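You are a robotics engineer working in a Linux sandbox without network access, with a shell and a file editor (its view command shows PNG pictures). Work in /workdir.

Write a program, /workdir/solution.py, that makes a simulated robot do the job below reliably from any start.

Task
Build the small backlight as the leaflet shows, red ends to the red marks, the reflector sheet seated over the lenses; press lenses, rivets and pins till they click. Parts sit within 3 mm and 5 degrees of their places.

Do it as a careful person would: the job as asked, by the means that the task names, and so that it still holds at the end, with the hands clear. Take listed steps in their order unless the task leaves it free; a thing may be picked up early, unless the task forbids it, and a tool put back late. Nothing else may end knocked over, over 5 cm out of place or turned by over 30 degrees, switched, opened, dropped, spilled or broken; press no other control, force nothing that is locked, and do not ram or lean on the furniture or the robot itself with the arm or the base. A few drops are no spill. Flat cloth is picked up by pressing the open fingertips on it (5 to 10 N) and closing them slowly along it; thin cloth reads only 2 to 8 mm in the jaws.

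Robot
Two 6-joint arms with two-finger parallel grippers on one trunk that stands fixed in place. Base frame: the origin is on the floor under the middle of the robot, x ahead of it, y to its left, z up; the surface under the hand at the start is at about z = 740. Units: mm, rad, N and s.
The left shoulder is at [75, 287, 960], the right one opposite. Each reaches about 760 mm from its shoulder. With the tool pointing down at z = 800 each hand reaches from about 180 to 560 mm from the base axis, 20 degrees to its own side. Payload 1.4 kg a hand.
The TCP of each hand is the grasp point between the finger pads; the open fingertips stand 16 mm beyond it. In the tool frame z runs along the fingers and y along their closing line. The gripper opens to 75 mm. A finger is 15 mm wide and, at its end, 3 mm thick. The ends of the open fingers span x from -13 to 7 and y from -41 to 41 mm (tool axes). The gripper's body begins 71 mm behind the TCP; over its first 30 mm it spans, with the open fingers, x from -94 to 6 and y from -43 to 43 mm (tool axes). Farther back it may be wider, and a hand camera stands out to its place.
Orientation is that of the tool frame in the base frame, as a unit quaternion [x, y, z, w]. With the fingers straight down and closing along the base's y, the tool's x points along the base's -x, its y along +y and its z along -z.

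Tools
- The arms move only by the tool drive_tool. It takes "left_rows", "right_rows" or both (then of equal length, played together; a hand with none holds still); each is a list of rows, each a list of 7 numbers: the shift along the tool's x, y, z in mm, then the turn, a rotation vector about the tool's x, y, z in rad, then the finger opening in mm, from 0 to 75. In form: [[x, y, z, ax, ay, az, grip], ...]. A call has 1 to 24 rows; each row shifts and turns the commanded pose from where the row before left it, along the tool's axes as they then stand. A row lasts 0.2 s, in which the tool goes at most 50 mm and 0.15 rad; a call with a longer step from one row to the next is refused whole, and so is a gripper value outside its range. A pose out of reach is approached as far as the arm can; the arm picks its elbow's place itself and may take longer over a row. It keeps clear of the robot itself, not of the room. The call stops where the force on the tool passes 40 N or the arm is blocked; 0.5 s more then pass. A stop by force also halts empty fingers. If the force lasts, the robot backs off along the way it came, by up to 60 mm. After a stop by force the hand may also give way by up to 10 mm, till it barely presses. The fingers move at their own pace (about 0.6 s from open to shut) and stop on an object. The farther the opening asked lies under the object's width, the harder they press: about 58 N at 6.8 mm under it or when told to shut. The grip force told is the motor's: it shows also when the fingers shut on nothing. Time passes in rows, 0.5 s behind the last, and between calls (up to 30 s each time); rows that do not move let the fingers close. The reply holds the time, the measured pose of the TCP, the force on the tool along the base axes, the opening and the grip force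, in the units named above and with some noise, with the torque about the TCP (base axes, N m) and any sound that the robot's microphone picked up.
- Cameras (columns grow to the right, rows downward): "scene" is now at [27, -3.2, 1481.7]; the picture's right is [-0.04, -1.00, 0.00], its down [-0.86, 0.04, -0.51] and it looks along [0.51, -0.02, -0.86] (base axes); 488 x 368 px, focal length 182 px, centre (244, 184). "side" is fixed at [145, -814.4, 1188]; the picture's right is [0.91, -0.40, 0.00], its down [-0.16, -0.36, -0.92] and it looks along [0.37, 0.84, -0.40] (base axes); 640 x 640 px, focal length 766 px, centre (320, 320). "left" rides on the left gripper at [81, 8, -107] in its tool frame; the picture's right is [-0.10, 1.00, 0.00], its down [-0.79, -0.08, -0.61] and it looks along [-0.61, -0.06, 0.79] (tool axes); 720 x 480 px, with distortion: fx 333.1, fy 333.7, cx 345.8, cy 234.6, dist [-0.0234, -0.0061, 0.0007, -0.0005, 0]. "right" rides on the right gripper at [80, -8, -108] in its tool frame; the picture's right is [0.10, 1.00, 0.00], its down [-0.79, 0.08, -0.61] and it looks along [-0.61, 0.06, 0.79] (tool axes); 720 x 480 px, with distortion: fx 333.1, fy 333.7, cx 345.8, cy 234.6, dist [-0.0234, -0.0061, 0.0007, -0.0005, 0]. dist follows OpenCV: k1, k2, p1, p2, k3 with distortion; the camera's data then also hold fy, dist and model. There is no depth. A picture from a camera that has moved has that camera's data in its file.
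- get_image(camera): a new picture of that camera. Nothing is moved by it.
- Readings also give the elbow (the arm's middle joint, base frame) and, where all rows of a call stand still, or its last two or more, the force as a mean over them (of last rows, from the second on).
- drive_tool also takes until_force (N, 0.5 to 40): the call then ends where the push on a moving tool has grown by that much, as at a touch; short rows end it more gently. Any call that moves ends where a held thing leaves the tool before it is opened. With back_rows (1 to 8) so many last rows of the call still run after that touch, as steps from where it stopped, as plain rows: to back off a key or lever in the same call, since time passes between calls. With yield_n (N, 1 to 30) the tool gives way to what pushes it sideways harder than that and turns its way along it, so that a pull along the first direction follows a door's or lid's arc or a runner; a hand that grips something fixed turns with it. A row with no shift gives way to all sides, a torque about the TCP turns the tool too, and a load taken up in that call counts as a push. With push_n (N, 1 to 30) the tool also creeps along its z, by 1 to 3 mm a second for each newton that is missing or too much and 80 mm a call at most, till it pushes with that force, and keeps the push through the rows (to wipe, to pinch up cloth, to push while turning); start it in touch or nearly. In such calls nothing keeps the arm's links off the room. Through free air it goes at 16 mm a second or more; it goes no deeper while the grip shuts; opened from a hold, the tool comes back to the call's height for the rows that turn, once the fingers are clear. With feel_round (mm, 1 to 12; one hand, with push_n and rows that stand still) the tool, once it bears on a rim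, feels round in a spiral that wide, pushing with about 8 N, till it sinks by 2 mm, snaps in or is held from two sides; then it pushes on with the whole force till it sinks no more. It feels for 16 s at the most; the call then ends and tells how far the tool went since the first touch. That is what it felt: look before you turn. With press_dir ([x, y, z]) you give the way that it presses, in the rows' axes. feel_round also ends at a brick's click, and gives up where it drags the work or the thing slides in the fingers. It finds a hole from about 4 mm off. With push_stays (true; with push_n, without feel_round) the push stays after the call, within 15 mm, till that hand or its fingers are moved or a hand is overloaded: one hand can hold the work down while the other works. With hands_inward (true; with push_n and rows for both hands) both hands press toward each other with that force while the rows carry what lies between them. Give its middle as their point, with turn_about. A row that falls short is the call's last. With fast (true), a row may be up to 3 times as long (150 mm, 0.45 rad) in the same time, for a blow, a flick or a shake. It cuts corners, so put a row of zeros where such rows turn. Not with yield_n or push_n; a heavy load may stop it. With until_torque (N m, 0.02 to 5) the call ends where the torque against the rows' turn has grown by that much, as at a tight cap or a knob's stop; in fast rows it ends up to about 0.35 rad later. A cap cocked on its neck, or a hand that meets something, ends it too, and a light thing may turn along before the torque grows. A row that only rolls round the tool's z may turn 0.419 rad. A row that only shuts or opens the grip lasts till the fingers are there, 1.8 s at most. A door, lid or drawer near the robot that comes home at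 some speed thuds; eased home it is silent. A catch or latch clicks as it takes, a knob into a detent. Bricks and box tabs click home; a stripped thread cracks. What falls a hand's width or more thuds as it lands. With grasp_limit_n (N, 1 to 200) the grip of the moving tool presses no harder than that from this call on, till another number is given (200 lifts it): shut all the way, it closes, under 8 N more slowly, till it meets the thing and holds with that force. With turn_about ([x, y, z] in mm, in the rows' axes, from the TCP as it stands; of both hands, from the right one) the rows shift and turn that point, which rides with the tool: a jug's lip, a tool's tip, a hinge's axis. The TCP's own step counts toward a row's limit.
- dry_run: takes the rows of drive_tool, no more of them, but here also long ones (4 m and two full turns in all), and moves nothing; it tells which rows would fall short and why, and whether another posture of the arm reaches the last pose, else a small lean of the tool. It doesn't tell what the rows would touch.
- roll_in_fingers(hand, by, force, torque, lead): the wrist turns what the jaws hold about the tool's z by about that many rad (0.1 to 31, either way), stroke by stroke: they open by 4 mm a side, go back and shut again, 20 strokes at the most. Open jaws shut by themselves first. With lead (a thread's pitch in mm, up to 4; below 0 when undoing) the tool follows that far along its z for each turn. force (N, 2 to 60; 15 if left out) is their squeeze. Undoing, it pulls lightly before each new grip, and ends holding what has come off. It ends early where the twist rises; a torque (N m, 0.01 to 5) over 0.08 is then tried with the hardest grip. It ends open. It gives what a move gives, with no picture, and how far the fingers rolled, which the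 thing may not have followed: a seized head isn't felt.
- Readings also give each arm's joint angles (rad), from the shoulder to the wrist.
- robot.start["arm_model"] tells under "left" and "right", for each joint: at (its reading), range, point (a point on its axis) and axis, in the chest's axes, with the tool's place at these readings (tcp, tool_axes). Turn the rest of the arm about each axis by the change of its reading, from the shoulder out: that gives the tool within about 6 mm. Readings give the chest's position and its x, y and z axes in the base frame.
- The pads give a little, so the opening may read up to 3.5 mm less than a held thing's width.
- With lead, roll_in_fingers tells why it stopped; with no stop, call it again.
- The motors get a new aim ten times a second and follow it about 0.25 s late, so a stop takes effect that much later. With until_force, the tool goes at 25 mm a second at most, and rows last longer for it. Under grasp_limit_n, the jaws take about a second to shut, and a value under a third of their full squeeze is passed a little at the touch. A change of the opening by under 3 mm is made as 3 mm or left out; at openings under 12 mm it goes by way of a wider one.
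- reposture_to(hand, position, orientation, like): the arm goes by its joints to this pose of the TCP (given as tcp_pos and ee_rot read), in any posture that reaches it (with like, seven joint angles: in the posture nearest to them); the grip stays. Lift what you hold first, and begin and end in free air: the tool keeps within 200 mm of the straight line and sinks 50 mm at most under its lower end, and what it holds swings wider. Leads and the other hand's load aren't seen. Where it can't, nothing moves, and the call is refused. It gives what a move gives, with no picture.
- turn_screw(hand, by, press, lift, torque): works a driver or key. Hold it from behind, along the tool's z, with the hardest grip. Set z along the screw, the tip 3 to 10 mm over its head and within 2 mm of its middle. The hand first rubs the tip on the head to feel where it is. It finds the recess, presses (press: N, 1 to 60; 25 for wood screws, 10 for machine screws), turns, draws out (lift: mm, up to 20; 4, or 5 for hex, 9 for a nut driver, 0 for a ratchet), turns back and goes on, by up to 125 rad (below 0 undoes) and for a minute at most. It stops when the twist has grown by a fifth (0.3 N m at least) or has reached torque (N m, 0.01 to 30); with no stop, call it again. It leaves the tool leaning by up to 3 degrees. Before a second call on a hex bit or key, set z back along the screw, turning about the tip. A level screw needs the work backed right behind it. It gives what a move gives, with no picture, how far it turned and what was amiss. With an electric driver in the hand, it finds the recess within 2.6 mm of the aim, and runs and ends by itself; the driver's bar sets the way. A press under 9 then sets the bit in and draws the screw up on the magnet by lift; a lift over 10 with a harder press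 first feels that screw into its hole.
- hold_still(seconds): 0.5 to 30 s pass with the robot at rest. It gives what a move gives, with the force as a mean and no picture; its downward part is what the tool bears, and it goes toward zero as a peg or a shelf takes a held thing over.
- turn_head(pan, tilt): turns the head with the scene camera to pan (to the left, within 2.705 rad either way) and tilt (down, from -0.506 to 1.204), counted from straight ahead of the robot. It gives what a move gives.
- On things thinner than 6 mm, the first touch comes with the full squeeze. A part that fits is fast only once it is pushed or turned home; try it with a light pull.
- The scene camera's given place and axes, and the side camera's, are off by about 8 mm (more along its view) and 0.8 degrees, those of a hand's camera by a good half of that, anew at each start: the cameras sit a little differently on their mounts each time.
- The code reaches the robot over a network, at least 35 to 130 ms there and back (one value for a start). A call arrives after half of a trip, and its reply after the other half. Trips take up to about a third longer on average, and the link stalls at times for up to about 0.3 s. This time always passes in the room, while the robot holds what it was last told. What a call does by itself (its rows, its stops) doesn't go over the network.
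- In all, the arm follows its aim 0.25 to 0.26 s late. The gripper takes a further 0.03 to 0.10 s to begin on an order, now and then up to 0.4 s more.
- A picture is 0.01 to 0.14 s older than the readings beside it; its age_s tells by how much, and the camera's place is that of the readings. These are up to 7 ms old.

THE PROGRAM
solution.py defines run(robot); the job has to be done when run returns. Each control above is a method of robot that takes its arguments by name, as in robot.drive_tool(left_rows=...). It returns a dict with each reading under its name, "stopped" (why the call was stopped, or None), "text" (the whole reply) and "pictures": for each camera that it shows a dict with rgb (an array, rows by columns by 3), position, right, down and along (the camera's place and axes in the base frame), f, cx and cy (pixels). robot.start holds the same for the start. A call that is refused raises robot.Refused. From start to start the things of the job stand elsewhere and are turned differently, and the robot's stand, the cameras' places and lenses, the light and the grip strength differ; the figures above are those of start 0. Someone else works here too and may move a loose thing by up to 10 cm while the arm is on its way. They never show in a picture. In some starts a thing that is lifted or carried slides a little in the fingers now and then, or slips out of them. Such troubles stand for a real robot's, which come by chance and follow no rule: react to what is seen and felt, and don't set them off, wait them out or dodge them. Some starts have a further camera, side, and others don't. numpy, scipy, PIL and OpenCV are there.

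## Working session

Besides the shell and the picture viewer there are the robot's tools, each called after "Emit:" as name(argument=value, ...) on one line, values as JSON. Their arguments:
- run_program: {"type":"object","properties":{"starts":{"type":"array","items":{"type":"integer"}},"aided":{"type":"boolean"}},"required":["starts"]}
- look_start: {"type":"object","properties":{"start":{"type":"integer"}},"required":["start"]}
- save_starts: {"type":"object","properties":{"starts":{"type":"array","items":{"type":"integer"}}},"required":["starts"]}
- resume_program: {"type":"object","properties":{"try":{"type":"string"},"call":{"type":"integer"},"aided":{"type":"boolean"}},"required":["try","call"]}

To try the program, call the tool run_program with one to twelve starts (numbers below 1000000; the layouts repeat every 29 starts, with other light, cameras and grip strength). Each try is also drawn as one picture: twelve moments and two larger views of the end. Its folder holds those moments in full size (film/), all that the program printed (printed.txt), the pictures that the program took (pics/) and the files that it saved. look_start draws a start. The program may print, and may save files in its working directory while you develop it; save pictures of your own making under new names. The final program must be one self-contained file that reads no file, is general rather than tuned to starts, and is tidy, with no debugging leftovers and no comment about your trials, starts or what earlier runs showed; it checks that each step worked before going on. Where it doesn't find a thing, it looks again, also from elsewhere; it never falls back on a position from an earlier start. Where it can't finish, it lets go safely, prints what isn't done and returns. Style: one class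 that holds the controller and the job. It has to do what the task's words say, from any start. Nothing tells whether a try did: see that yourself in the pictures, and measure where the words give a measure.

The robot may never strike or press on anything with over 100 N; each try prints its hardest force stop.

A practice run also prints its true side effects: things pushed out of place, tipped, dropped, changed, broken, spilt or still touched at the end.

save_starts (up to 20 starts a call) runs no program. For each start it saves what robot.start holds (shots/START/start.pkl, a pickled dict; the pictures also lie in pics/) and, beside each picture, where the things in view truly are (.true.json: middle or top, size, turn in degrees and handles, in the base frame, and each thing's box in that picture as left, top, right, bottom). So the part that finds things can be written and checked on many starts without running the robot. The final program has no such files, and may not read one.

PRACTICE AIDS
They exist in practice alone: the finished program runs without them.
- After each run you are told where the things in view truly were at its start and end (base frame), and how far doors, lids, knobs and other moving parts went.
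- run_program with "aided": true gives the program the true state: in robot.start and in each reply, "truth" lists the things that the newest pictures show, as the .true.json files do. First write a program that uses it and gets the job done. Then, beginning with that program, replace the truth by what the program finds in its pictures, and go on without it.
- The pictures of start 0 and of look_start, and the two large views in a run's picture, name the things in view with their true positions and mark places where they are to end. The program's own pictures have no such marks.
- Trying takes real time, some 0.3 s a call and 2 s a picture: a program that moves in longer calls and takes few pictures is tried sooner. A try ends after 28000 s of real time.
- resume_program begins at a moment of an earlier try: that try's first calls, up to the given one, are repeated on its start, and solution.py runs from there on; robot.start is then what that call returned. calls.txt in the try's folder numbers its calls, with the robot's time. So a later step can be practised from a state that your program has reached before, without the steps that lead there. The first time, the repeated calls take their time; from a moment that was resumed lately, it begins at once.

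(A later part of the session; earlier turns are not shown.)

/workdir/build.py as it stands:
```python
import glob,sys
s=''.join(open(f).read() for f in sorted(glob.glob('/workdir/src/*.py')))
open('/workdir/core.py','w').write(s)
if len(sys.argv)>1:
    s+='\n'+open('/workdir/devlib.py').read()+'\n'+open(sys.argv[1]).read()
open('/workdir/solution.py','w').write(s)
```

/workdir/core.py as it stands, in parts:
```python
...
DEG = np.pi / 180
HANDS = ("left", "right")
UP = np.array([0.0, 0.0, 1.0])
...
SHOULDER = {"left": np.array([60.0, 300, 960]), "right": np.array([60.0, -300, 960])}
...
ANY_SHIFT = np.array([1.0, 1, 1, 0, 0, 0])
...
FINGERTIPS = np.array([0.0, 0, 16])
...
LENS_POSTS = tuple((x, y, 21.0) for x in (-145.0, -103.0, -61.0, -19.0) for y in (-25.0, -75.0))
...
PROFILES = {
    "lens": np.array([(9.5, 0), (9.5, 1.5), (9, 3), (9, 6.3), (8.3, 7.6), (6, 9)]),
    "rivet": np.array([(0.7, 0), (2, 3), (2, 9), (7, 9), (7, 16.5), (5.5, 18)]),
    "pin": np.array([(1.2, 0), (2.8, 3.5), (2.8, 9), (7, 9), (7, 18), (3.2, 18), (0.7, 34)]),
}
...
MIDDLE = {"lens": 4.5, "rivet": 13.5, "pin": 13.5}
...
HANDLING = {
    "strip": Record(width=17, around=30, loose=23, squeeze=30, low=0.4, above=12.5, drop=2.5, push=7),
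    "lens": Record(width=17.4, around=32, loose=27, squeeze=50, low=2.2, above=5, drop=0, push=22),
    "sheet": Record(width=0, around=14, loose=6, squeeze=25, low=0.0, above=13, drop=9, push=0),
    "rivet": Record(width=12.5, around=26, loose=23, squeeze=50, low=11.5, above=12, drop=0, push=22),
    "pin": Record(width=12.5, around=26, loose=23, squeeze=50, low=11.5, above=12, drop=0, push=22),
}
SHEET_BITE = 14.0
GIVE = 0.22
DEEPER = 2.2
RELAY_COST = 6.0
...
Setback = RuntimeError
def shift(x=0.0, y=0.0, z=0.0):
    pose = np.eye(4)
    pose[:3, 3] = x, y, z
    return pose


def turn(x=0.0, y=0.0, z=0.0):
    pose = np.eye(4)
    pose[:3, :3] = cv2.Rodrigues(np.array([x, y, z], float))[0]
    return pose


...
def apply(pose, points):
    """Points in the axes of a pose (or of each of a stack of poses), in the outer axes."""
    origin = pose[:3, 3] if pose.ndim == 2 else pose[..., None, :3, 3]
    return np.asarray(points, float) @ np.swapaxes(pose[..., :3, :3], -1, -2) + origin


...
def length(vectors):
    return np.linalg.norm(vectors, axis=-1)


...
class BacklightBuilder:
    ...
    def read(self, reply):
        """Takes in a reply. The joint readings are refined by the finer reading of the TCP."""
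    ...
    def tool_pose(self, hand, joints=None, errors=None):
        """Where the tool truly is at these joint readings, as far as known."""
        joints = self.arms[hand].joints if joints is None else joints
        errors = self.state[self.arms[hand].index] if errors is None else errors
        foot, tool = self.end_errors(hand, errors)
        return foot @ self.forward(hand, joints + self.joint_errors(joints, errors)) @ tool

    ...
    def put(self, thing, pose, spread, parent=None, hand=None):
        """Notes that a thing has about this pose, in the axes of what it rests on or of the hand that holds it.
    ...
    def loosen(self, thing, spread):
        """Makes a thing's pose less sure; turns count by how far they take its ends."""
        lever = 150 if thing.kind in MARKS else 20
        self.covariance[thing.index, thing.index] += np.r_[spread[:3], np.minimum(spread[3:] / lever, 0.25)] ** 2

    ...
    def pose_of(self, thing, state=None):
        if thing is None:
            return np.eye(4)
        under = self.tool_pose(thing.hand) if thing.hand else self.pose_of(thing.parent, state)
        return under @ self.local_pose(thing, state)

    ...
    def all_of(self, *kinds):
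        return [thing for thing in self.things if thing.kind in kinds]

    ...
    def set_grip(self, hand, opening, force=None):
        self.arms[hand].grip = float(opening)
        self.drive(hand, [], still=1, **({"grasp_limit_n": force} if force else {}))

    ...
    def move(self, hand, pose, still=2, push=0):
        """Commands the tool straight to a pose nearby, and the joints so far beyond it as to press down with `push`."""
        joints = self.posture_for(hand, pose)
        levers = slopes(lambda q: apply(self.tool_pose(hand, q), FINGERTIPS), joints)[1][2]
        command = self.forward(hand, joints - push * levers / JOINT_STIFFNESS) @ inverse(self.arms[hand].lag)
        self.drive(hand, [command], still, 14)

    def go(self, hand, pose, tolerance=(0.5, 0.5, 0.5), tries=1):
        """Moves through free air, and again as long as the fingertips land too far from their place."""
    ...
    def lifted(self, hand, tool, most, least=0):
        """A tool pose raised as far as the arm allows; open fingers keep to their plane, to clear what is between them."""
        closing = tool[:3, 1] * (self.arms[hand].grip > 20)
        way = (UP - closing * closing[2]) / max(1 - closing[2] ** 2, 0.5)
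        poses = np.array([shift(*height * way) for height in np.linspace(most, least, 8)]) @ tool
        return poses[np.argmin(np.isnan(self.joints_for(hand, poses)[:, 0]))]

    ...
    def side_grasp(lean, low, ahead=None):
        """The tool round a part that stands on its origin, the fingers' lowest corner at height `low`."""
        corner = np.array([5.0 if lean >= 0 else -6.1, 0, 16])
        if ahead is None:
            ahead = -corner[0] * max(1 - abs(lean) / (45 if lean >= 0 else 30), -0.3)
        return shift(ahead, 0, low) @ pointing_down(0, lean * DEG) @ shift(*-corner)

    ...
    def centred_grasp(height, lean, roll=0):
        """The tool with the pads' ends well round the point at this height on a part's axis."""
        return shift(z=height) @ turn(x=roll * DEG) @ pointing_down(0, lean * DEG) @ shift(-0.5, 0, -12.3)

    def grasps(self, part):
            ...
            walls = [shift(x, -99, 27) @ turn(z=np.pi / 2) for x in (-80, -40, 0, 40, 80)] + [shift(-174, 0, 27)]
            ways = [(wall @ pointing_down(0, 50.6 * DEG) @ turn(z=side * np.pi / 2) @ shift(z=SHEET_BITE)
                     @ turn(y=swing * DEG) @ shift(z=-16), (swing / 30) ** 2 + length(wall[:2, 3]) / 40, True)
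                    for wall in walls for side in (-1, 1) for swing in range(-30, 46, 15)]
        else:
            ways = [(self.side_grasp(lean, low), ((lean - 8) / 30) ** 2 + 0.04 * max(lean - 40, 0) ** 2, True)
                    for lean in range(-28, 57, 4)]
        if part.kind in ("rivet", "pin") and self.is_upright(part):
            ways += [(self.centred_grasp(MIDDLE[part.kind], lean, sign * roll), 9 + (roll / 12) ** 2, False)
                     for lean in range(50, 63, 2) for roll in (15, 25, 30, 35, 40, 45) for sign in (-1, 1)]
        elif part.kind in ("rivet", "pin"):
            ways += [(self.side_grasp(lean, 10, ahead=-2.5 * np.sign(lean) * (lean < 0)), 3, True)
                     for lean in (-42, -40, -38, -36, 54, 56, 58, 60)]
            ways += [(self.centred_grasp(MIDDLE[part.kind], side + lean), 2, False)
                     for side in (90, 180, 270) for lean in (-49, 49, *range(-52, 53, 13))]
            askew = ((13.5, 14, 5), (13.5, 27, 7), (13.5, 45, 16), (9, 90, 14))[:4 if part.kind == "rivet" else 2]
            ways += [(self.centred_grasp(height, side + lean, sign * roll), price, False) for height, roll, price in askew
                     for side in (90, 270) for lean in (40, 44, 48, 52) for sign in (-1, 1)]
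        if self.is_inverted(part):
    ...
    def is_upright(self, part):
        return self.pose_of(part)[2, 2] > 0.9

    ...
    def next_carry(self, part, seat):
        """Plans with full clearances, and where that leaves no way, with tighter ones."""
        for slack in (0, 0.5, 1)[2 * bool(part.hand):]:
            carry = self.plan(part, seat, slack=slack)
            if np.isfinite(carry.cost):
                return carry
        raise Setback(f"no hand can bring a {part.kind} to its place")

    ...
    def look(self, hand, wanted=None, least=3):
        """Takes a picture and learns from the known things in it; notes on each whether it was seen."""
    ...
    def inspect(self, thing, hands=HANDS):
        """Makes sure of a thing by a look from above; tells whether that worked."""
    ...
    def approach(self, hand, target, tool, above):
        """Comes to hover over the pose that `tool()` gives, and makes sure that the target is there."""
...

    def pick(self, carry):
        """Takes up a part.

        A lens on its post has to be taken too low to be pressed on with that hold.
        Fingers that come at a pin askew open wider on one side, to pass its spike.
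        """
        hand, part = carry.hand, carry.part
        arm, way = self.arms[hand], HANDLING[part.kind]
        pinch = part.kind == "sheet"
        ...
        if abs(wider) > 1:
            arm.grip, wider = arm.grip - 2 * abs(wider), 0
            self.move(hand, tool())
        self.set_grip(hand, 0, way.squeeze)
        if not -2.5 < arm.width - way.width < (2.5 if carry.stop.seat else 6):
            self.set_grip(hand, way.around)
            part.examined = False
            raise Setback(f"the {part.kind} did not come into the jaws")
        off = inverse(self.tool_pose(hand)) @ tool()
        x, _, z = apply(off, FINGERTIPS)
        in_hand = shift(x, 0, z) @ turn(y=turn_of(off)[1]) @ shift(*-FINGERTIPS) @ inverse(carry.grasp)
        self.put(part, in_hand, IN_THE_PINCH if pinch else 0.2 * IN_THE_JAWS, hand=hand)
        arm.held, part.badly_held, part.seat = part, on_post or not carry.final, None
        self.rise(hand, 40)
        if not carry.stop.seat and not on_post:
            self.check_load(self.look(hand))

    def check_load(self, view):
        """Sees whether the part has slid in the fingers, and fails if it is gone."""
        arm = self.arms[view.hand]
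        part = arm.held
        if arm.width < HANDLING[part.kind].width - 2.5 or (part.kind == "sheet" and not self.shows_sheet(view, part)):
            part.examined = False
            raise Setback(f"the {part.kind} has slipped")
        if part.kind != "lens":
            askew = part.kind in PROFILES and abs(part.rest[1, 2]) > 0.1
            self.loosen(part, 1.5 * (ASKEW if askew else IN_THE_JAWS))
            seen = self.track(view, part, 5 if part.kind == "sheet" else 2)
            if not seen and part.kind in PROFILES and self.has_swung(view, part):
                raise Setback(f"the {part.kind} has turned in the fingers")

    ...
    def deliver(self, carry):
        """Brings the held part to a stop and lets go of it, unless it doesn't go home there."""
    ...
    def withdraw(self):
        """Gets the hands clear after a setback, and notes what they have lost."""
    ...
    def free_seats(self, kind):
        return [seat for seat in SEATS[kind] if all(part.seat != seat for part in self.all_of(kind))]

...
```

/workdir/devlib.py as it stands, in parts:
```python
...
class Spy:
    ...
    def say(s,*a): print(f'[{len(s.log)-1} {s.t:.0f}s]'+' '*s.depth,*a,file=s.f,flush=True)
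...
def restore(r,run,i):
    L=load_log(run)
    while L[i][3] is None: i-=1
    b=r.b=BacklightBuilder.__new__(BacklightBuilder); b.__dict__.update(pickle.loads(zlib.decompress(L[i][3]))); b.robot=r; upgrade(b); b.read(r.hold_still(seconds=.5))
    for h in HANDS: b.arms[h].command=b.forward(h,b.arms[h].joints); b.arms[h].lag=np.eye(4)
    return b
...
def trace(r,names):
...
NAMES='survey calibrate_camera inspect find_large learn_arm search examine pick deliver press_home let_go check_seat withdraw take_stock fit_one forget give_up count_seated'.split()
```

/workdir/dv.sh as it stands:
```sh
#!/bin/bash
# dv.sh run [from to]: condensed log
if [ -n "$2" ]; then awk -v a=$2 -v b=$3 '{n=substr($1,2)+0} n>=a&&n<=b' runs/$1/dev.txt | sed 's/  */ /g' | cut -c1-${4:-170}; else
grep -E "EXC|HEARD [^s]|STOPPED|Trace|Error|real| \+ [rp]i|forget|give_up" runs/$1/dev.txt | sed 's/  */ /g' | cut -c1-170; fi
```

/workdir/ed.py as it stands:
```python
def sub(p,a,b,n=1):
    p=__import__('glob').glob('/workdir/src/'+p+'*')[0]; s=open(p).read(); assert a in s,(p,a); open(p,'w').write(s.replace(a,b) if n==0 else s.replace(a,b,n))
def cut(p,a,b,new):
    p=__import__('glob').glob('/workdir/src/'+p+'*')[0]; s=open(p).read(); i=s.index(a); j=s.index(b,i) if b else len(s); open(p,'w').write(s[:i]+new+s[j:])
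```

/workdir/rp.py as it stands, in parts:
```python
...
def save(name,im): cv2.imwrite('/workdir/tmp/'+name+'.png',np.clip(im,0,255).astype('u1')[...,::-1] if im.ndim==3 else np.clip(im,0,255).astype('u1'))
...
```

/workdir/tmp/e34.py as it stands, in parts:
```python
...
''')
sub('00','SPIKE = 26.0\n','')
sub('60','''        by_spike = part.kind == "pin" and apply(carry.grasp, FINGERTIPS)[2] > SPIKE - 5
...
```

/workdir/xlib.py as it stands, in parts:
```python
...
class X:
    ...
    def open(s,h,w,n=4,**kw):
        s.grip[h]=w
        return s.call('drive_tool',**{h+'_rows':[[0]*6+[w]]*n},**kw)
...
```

```bash
cd /workdir && cp -r src src_036 && cat > tmp/e7.py <<'EOF'
from ed import *
sub('00','''SHEET_BITE = 14.0
''','''SHEET_BITE = 14.0
SPIKE = 27.0
''')
sub('45','''            ways += [(self.centred_grasp(MIDDLE[part.kind], lean, sign * roll), 9 + (roll / 12) ** 2, False)
                     for lean in range(50, 63, 2) for roll in (15, 25, 30, 35, 40, 45) for sign in (-1, 1)]
''','''            height, deeper = (SPIKE, shift(-1)) if part.kind == "pin" else (MIDDLE[part.kind], shift(1.5, 0, 0.7))
            ways += [(self.centred_grasp(height, lean, sign * roll) @ deeper, 9 + (roll / 15) ** 2, False)
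                     for lean in range(46, 63, 2) for roll in (15, 25, 30, 35, 40, 45) for sign in (-1, 1)]
''')
cut('60','''    def pick(self''','''        off = inverse(self.tool_pose(hand)) @ tool()''','''    def reach_down(self, hand, part, tool, deeper):
        """Brings the open fingers round a part from above; askew of a pin, they open wider on one side for its spike."""
        arm, around = self.arms[hand], HANDLING[part.kind].around
        wider = 8 * (inverse(self.pose_of(part)) @ tool())[2, 1] * (part.kind == "pin")
        arm.grip = around + 2 * abs(wider)
        self.approach(hand, part, lambda: tool() @ shift(y=wider), 35)
        self.go(hand, self.lifted(hand, tool() @ shift(y=wider), 2.5))
        self.look(hand, part)
        self.go(hand, shift(z=-deeper) @ tool() @ shift(y=wider), (1, 1, 0.8 if self.is_upright(part) else 0.5), 10)
        if part.kind == "strip" or abs(wider) > 1:
            arm.grip = around
            self.move(hand, shift(z=-DEEPER * (part.kind == "strip")) @ tool())

    def reach_along(self, hand, part, tool):
        """Brings the open fingers round a part along their length: the sheet's wall, or a part at the end of the reach.

        There a part that topples is lost, so the hand goes by small steps and gives up if it can't get well round it.
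        """
        far = part.kind in PROFILES
        self.arms[hand].grip = HANDLING[part.kind].around - {"rivet": 3, "pin": 9}.get(part.kind, 0)
        self.approach(hand, part, lambda: tool() @ shift(z=-30), 15)
        for back in (20, 13, 6, 0)[:4 if far else 1]:
            self.go(hand, tool() @ shift(z=-back), (1, 1, 1), 4 if far else 1)
            self.look(hand, part)
        self.go(hand, tool(), (1, 1, 0.8), 10)
        miss = apply(inverse(tool()) @ self.tool_pose(hand), FINGERTIPS) - FINGERTIPS
        if far and length(miss) > 2.5:
            self.go(hand, tool() @ shift(z=-25))
            raise Setback(f"the fingers do not get round the {part.kind}")

    def pick(self, carry):
        """Takes up a part. A lens on its post has to be taken too low to be pressed on with that hold."""
        hand, part = carry.hand, carry.part
        arm, way = self.arms[hand], HANDLING[part.kind]
        pinch = part.kind == "sheet"
        on_post = part.kind == "lens" and tuple(part.rest[:3, 3]) in LENS_POSTS
        askew = part.kind in PROFILES and self.is_upright(part) and abs(carry.grasp[2, 1]) > 0.1
        by_spike = askew and part.kind == "pin"

        def tool():
            return self.pose_of(part) @ carry.grasp

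        self.loosen(part, 1.2 * ANY_SHIFT * (part.parent is None))
        if pinch or askew:
            self.reach_along(hand, part, tool)
        else:
            self.reach_down(hand, part, tool, DEEPER * on_post)
        self.set_grip(hand, 0, 7 if askew else way.squeeze)
        arm.least_width = 0.5 if by_spike else way.width - 2.5
        if not arm.least_width < arm.width < way.width + (2.5 if carry.stop.seat else 6):
            self.set_grip(hand, way.around)
            part.examined = False
            raise Setback(f"the {part.kind} did not come into the jaws")
''')
sub('60','''        self.put(part, in_hand, IN_THE''','''        if by_spike:
            in_hand = in_hand @ shift(z=SPIKE) @ turn(*np.cross(carry.grasp[:3, 1], UP) * np.tan(carry.grasp[2, 1]) * 1.2) @ shift(z=-SPIKE)
        self.put(part, in_hand, IN_THE''')
sub('60','arm.width < HANDLING[part.kind].width - 2.5','arm.width < arm.least_width',0)
EOF
PYTHONPATH=. python3 tmp/e7.py; cat > tmp/t_res.py <<'EOF'

def run(robot):
    r=Spy(robot); trace(r,NAMES)
    try:
        t=robot.start['time_s']; run_,i=min((('036_start236',498,834),('036_start257',602,1059),('036_start245',556,959),('032_start173',596,848)),key=lambda c:abs(c[2]-t))[:2]
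        b=restore(r,run_,i)
        for h in HANDS: b.arms[h].grip=b.arms[h].width
        far=lambda t:min(length((b.pose_of(t)[:3,3]-SHOULDER[h])[:2]) for h in HANDS)
        for n in range(4):
          parts=[p for p in b.all_of('rivet','pin') if not p.seat and (far(p)>690 or p.hand)]
          if not parts: break
          part=min(parts,key=lambda p:(not p.hand,p.kind=='pin'))
          seat=b.free_seats(part.kind)[0]
          try:
            if not part.hand: b.pick(b.next_carry(part,seat))
            b.deliver(b.next_carry(part,seat)); print(part.kind,'relayed, upright:',b.inspect(part))
          except Setback as e:
            print(e); b.look('right'); b.withdraw(); b.setbacks+=1; b.failures+=1
    except Exception: r.say(traceback.format_exc()); print(traceback.format_exc())
    r.save()
EOF
python3 build.py tmp/t_res.py
```

```text
(no output)
```

Emit:
resume_program(try="036_start245", call=554, aided=true)

```text
start 245: the program ran to its end; ended at 1034 s after 50 calls; force stops 0; side effects: none; picture: runs/037_start245/film.png
truly, at the start (base frame, mm): small backlight pan middle [442.0, 201.0, 759.0], turned 90.0 degrees; short backlight strip middle [505.0, -123.0, 765.0], turned 0.0 degrees; short backlight strip middle [505.0, -173.0, 765.0], turned 0.0 degrees; small reflector sheet middle [495.0, 532.0, 753.0], turned -1.0 degrees; clip-on lens middle [360.0, -230.0, 765.0], turned -90.0 degrees; clip-on lens middle [402.0, -230.0, 765.0], turned -90.0 degrees; clip-on lens middle [444.0, -230.0, 765.0], turned -90.0 degrees; clip-on lens middle [486.0, -230.0, 765.0], turned -90.0 degrees; clip-on lens middle [360.0, -280.0, 765.0], turned -90.0 degrees; clip-on lens middle [402.0, -280.0, 765.0], turned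 -90.0 degrees; clip-on lens middle [444.0, -280.0, 765.0], turned -90.0 degrees; clip-on lens middle [486.0, -280.0, 765.0], turned -90.0 degrees; push rivet middle [437.0, -30.0, 749.0], turned -35.0 degrees; push rivet middle [604.0, 81.0, 749.0], turned 172.0 degrees; push rivet middle [646.0, -63.0, 749.0], turned -88.0 degrees; push rivet middle [394.0, -33.0, 749.0], turned -103.0 degrees
truly, at the end (base frame, mm): small backlight pan middle [441.0, 200.0, 759.0], turned 90.0 degrees; short backlight strip middle [475.0, 202.0, 751.0], turned 90.0 degrees; short backlight strip middle [407.0, 202.0, 751.0], turned 90.0 degrees; small reflector sheet middle [440.0, 202.0, 764.0], turned -90.0 degrees; clip-on lens middle [475.0, 167.0, 755.0], turned -39.0 degrees; clip-on lens middle [476.0, 237.0, 755.0], turned -30.0 degrees; clip-on lens middle [407.0, 167.0, 755.0], turned -60.0 degrees; clip-on lens middle [475.0, 99.0, 755.0], turned -41.0 degrees; clip-on lens middle [476.0, 305.0, 755.0], turned 1.0 degrees; clip-on lens middle [408.0, 305.0, 755.0], turned 40.0 degrees; clip-on lens middle [408.0, 237.0, 755.0], turned -80.0 degrees; clip-on lens middle [407.0, 99.0, 755.0], turned -50.0 degrees; push rivet middle [500.0, 272.0, 753.0], turned 6.0 degrees; push rivet middle [382.0, 132.0, 753.0], turned 133.0 degrees; push rivet middle [382.0, 272.0, 753.0], turned -37.0 degrees; push rivet middle [500.0, 132.0, 753.0], turned -85.0 degrees
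pin relayed, upright: True
the pin did not come into the jaws
```

```bash
cd /workdir && ./dv.sh 037_start245 0 50 105 | sed 's/\[ /[/g;s/ \]/]/g' | awk '/ pick /{p=1} /deliver/{p=0} p'; python3 - <<'EOF'
import re
L=open('/workdir/runs/037_start245/dev.txt').read().split('\n')
print([l[1:].split()[0] for l in L if 'look' in l])
EOF
```

```text
[1 961s] pick right pin#27[779. -280.9 740.]y-1t0 cost27.8 lean63 -> [399. -13. 740.]
[3 966s] look right ('pin', True) pin#28:71/0.20/d1.4 pin#27:87/0.32/d0.5
[4 969s] mv [765.2 -282.8 775.3] miss [-0.9 0.6 -0.2] F [-6.36 -0.66 1.63] w 17.4
[5 970s] mv [765.2 -282.8 775.3] miss [0.2 0.1 0.7] F [-4.74 -0.14 1.72] w 17.4
[6 970s] look right ('pin', True) pin#28:71/0.26/d0.1 pin#27:68/0.39/d0.6
[7 972s] mv [771.5 -281.5 771.8] miss [-0.5 -1.1 0.4] F [-5.05 -0.01 1.5] w 17.4
[8 973s] mv [771.5 -281.5 771.8] miss [0.1 -0.2 0.3] F [-5.65 0. 1.57] w 17.4
[9 973s] look right ('pin', True) pin#28:66/0.26/d0.4 pin#27:74/0.35/d0.3
[10 976s] mv [777.6 -280.3 768.5] miss [-0.5 -0.2 -0.1] F [-5.78 0.01 1.61] w 17.4
[11 976s] look right ('pin', True) pin#28:74/0.42/d0.4 pin#27:72/0.36/d0.3
[12 978s] mv [783. -279.1 765.7] miss [0. -0.6 0.5] F [-4.93 -0.12 1.61] w 17.4
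[13 978s] look right ('pin', True) pin#28:75/0.28/d2.5 pin#27:74/0.33/d0.5
[14 979s] mv [783.4 -279.4 765.6] miss [-0.4 0.3 -0.8] F [-5.01 0.22 1.31] w 17.4
[15 981s] mv [783.4 -279.4 765.6] miss [0.2 -0.1 -0.] F [-2.84 0.43 0.5] w 17.4
[16 983s] grip (0, 7) 4.3 [783.4 -279.8 764.4]
[17 985s] mv [783.4 -279.8 804.4] miss [-1.1 0.2 -1.7] F [0.65 0.01 -1.1] w 4.3
[18 985s] look right pin#28:66/0.26/d2.0
[18 985s] load w 4.3 [2.76 -0.07 1.46 0.55 0.55 -0.87] pin#27:56/0.29/d3.1
[27 1003s] pick right pin#28[766.4 -122.3 739.5]y-0t0 cost32.0 lean65 -> [329. -11. 740.]
[29 1009s] look right ('pin', True) pin#28:82/0.41/d1.8
[30 1012s] mv [752.7 -123.3 774.2] miss [-0.4 0. 0.3] F [-6.63 -1.71 2.56] w 16.2
[31 1012s] look right ('pin', True) pin#28:70/0.39/d1.3
[32 1013s] mv [758.9 -123.3 771.4] miss [0.5 -0.3 1.7] F [-6.63 -1.25 2.09] w 16.2
[33 1015s] mv [758.9 -123.3 771.4] miss [0.5 -0.2 0.5] F [-5.27 -0.93 1.76] w 16.2
[34 1015s] look right ('pin', True) pin#28:74/0.34/d1.7
[35 1016s] mv [765.1 -123.3 768.5] miss [0.2 -0.5 0.5] F [-5.71 -1.16 1.82] w 16.2
[36 1016s] look right ('pin', True) pin#28:73/0.30/d1.0
[37 1019s] mv [770.5 -123.1 765.9] miss [0.9 0.4 2.] F [-4.44 -0.91 2.34] w 16.2
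[38 1020s] mv [770.5 -123.1 765.9] miss [1.1 0.1 1.9] F [-3.88 -0.46 2.07] w 16.2
[39 1021s] mv [770.5 -123.1 765.9] miss [0.6 -0.7 1.1] F [4.18 0.72 -0.18] w 16.2
[40 1022s] mv [770.5 -123.1 765.9] miss [0.6 0. 1.3] F [-4.14 -1.19 1.82] w 16.2
[41 1022s] look right ('pin', False)
[42 1024s] mv [770.5 -123.1 765.9] miss [0.8 -0.5 1.3] F [-2.75 -0.96 1.73] w 16.2
[43 1025s] mv [770.5 -123.1 765.9] miss [0.7 -0.5 1.2] F [-1.67 -0.65 1.14] w 16.2
[44 1026s] mv [770.5 -123.1 765.9] miss [0.7 -0.2 1.2] F [2.84 0.37 0.06] w 16.2
[45 1028s] mv [770.5 -123.1 765.9] miss [0.6 -0. 1.1] F [-3.41 -0.82 1.86] w 16.2
[46 1029s] mv [770.5 -123.1 765.9] miss [0.7 -0.7 0.9] F [1.64 0.71 0.56] w 16.2
[47 1030s] grip (0, 7) 0.0 [768.5 -123.3 762.]
[48 1031s] grip (26,) 26.1 [768.5 -123.5 761.9]
[48 1031s] EXC RuntimeError('the pin did not come into the jaws')
[49 1031s] look right 
[49 1031s] withdraw
[50 1034s] mv [758.7 -151. 796.9] miss [-3.4 0.6 -6.5] F [5.45 1.23 -2.02] w 26.1
[50 1034s] forget pin#28[766.7 -122.3 739.5]y0t0
[50 1034s] real 115 cpu 15
['3', '6', '9', '11', '13', '18', '20', '27', '29', '31', '34', '36', '41', '49']
```

```bash
cd /workdir && cat > shs.sh <<'EOF'
#!/bin/bash
# small montage of finger crops
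python3 sh.py "$@" -c 230,130,470,290 && python3 -c "
import cv2,numpy as np
a=cv2.imread('tmp/m.png'); t=[a[y:y+480,x:x+720] for y in range(0,a.shape[0],480) for x in range(0,a.shape[1],720)]
while len(t)%3: t.append(t[0]*0)
cv2.imwrite('tmp/m.png',cv2.resize(np.vstack([np.hstack(t[k:k+3]) for k in range(0,len(t),3)]),None,fx=.6,fy=.6,interpolation=cv2.INTER_AREA))"
EOF
chmod +x shs.sh; ./shs.sh 037_start245 13 18 34 36 41 49
```

```text
(no output)
```

View /workdir/tmp/m.png

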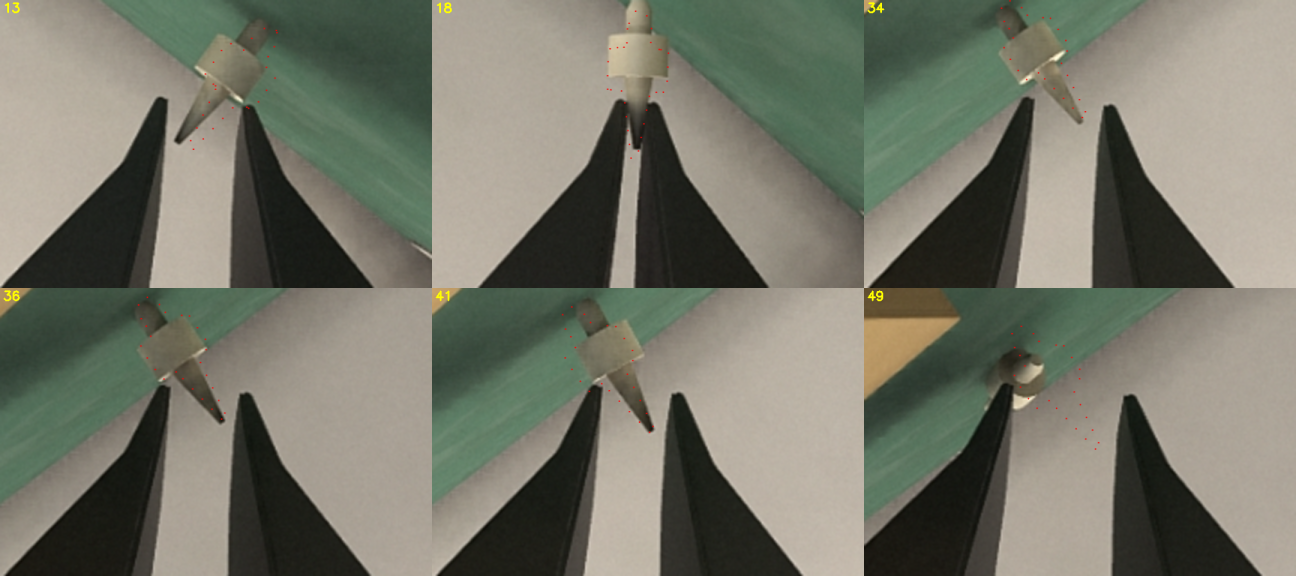

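```bash
cd /workdir && cat > tmp/e8.py <<'EOF'
from ed import *
sub('45','''            height, deeper = (SPIKE, shift(-1)) if part.kind == "pin" else (MIDDLE[part.kind], shift(1.5, 0, 0.7))
            ways += [(self.centred_grasp(height, lean, sign * roll) @ deeper, 9 + (roll / 15) ** 2, False)
                     for lean in range(46, 63, 2) for roll in (15, 25, 30, 35, 40, 45) for sign in (-1, 1)]
''','''            height, corner = (SPIKE, 0) if part.kind == "pin" else (MIDDLE[part.kind], -4.3)
            ways += [(shift(z=height) @ turn(x=sign * roll * DEG) @ self.side_grasp(lean, corner, 0.5), 9 + (roll / 12) ** 2, False)
                     for lean in range(46, 65, 2) for roll in (15, 25, 30, 35, 40) for sign in (-1, 1)]
''')
sub('00','SPIKE = 27.0','SPIKE = 26.0')
sub('60','{"rivet": 3, "pin": 9}','{"rivet": 4, "pin": 11}')
EOF
PYTHONPATH=. python3 tmp/e8.py; python3 build.py tmp/t_res.py
```

```text
(no output)
```

Emit:
resume_program(try="036_start245", call=554, aided=true)

```text
start 245: the program ran to its end; ended at 1025 s after 44 calls; force stops 0; side effects: none; picture: runs/038_start245/film.png
truly, at the start (base frame, mm): small backlight pan middle [442.0, 201.0, 759.0], turned 90.0 degrees; short backlight strip middle [505.0, -123.0, 765.0], turned 0.0 degrees; short backlight strip middle [505.0, -173.0, 765.0], turned 0.0 degrees; small reflector sheet middle [495.0, 532.0, 753.0], turned -1.0 degrees; clip-on lens middle [360.0, -230.0, 765.0], turned -90.0 degrees; clip-on lens middle [402.0, -230.0, 765.0], turned -90.0 degrees; clip-on lens middle [444.0, -230.0, 765.0], turned -90.0 degrees; clip-on lens middle [486.0, -230.0, 765.0], turned -90.0 degrees; clip-on lens middle [360.0, -280.0, 765.0], turned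 -90.0 degrees; clip-on lens middle [402.0, -280.0, 765.0], turned -90.0 degrees; clip-on lens middle [444.0, -280.0, 765.0], turned -90.0 degrees; clip-on lens middle [486.0, -280.0, 765.0], turned -90.0 degrees; push rivet middle [437.0, -30.0, 749.0], turned -35.0 degrees; push rivet middle [604.0, 81.0, 749.0], turned 172.0 degrees; push rivet middle [646.0, -63.0, 749.0], turned -88.0 degrees; push rivet middle [394.0, -33.0, 749.0], turned -103.0 degrees
truly, at the end (base frame, mm): small backlight pan middle [441.0, 200.0, 759.0], turned 90.0 degrees; short backlight strip middle [407.0, 202.0, 751.0], turned 90.0 degrees; small reflector sheet middle [440.0, 202.0, 764.0], turned -90.0 degrees; clip-on lens middle [475.0, 167.0, 755.0], turned -39.0 degrees; clip-on lens middle [476.0, 237.0, 755.0], turned -30.0 degrees; clip-on lens middle [407.0, 167.0, 755.0], turned -60.0 degrees; clip-on lens middle [475.0, 99.0, 755.0], turned -41.0 degrees; clip-on lens middle [408.0, 305.0, 755.0], turned 40.0 degrees; clip-on lens middle [407.0, 99.0, 755.0], turned -50.0 degrees; push rivet middle [500.0, 272.0, 753.0], turned 6.0 degrees; push rivet middle [382.0, 272.0, 753.0], turned -37.0 degrees; push rivet middle [500.0, 132.0, 753.0], turned -85.0 degrees; support pin middle [780.0, -141.0, 747.0], turned 34.0 degrees; support pin middle [441.0, 133.0, 761.0], turned -3.0 degrees; support pin middle [441.0, 77.0, 761.0], turned 17.0 degrees; support pin middle [399.0, -15.0, 757.0], turned -58.0 degrees
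pin relayed, upright: True
the pin did not come into the jaws
```

Emit:
resume_program(try="036_start236", call=496, aided=true)

```text
start 236: the program ran to its end; ended at 917 s after 53 calls; force stops 0; side effects: none; picture: runs/039_start236/film.png
truly, at the start (base frame, mm): small backlight pan middle [500.0, 187.0, 759.0], turned -90.0 degrees; short backlight strip middle [514.0, -78.0, 765.0], turned 1.0 degrees; short backlight strip middle [515.0, -128.0, 765.0], turned 1.0 degrees; small reflector sheet middle [508.0, 552.0, 753.0], turned -4.0 degrees; clip-on lens middle [370.0, -187.0, 765.0], turned -89.0 degrees; clip-on lens middle [412.0, -187.0, 765.0], turned -89.0 degrees; clip-on lens middle [454.0, -186.0, 765.0], turned -89.0 degrees; clip-on lens middle [496.0, -185.0, 765.0], turned -89.0 degrees; clip-on lens middle [371.0, -237.0, 765.0], turned -89.0 degrees; clip-on lens middle [413.0, -237.0, 765.0], turned -89.0 degrees; clip-on lens middle [455.0, -236.0, 765.0], turned -89.0 degrees; clip-on lens middle [497.0, -235.0, 765.0], turned -89.0 degrees; push rivet middle [352.0, -8.0, 749.0], turned 53.0 degrees; push rivet middle [464.0, -296.0, 749.0], turned -23.0 degrees; push rivet middle [767.0, -123.0, 749.0], turned -1.0 degrees; push rivet middle [432.0, -30.0, 749.0], turned -83.0 degrees
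truly, at the end (base frame, mm): small backlight pan middle [500.0, 187.0, 759.0], turned -90.0 degrees; short backlight strip middle [534.0, 185.0, 751.0], turned -90.0 degrees; short backlight strip middle [466.0, 185.0, 751.0], turned -90.0 degrees; small reflector sheet middle [498.0, 186.0, 765.0], turned -90.0 degrees; clip-on lens middle [534.0, 82.0, 755.0], turned -61.0 degrees; clip-on lens middle [534.0, 150.0, 755.0], turned -50.0 degrees; clip-on lens middle [534.0, 288.0, 755.0], turned -40.0 degrees; clip-on lens middle [465.0, 82.0, 755.0], turned -61.0 degrees; clip-on lens middle [534.0, 220.0, 755.0], turned -40.0 degrees; clip-on lens middle [466.0, 220.0, 755.0], turned -30.0 degrees; clip-on lens middle [466.0, 288.0, 755.0], turned -30.0 degrees; clip-on lens middle [466.0, 150.0, 755.0], turned -61.0 degrees; push rivet middle [558.0, 115.0, 753.0], turned 84.0 degrees; push rivet middle [440.0, 116.0, 753.0], turned 32.0 degrees; push rivet middle [359.0, 194.0, 749.0], turned 19.0 degrees; push rivet middle [559.0, 255.0, 753.0], turned -54.0 degrees
rivet relayed, upright: True
the pin did not come into the jaws
```

```bash
cd /workdir && for r in 038_start245 039_start236; do ./dv.sh $r 0 150 105 | sed 's/\[ /[/g;s/ \]/]/g' | grep -B1 "pick\|grip (0\|load\|False" | grep -v "^--" | awk '/ pick /{p=1} /deliver/{p=0} p'; done
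```

```text
[1 961s] pick right pin#27[779. -280.9 740.]y-1t0 cost28.3 lean63 -> [399. -13. 740.]
[13 979s] mv [782. -277.8 769.2] miss [0.2 0.2 0.2] F [-2.6 0.3 0.72] w 15.4
[14 980s] grip (0, 7) 2.3 [782.2 -277.6 769.1]
[16 982s] look right pin#28:71/0.24/d2.1
[16 982s] load w 2.3 [1.82 -0.4 1.32 0.31 0.4 -0.73] pin#27:49/0.37/d2.3
[18 989s] look right 
[18 989s] load w 2.3 [2.25 -0.29 1.83 0.44 3.37 -0.96] pin#27:61/0.20/d1.4
[25 1000s] look right ('pin', True) sheet#10:5/0.17/d1.2 pin#28:63/0.22/d1.6 pin#27:66/0.18/d2.6
[25 1000s] pick right pin#28[765.6 -120.9 739.5]y2t0 cost34.0 lean64 -> [329. -9. 740.]
[40 1020s] look right ('pin', True) pin#28:70/0.37/d0.7
[41 1022s] grip (0, 7) 0.3 [766.8 -125.5 767.7]
[1 836s] pick right rivet#22[766.4 -123.8 740.]y-2t0 cost30.9 lean63 -> [359. 195. 740.]
[21 861s] mv [768.8 -120.9 753.1] miss [0.1 0.5 0.2] F [-1.96 -0.5 1.16] w 23.3
[22 863s] grip (0, 7) 14.3 [769.7 -121.2 754.]
[24 864s] look right pin#28:67/0.24/d0.8
[24 864s] load w 14.3 [1.14 -0.39 1.01 -5.7 -0.84 7.95] rivet#22:50/0.40/d1.4
[26 872s] look right 
[26 872s] load w 14.3 [1.13 -0.34 1.3 -6.51 -0.65 8.66] rivet#22:49/0.59/d0.3
[35 892s] look left ('rivet', True) pan#9:8/0.15/d0.9 sheet#10:6/0.38/d0.2 pin#25:66/0.31/d0.4 rivet#22:6
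[35 892s] pick right pin#27[785.3 -324.7 740.]y2t0 cost23.4 lean61 -> [363. 291. 740.]
[49 913s] mv [788.3 -322.6 770.4] miss [0.1 0.2 -0.] F [-5.58 -0.29 1.06] w 16.3
[50 914s] grip (0, 7) 0.0 [787.6 -322.4 769.]
```

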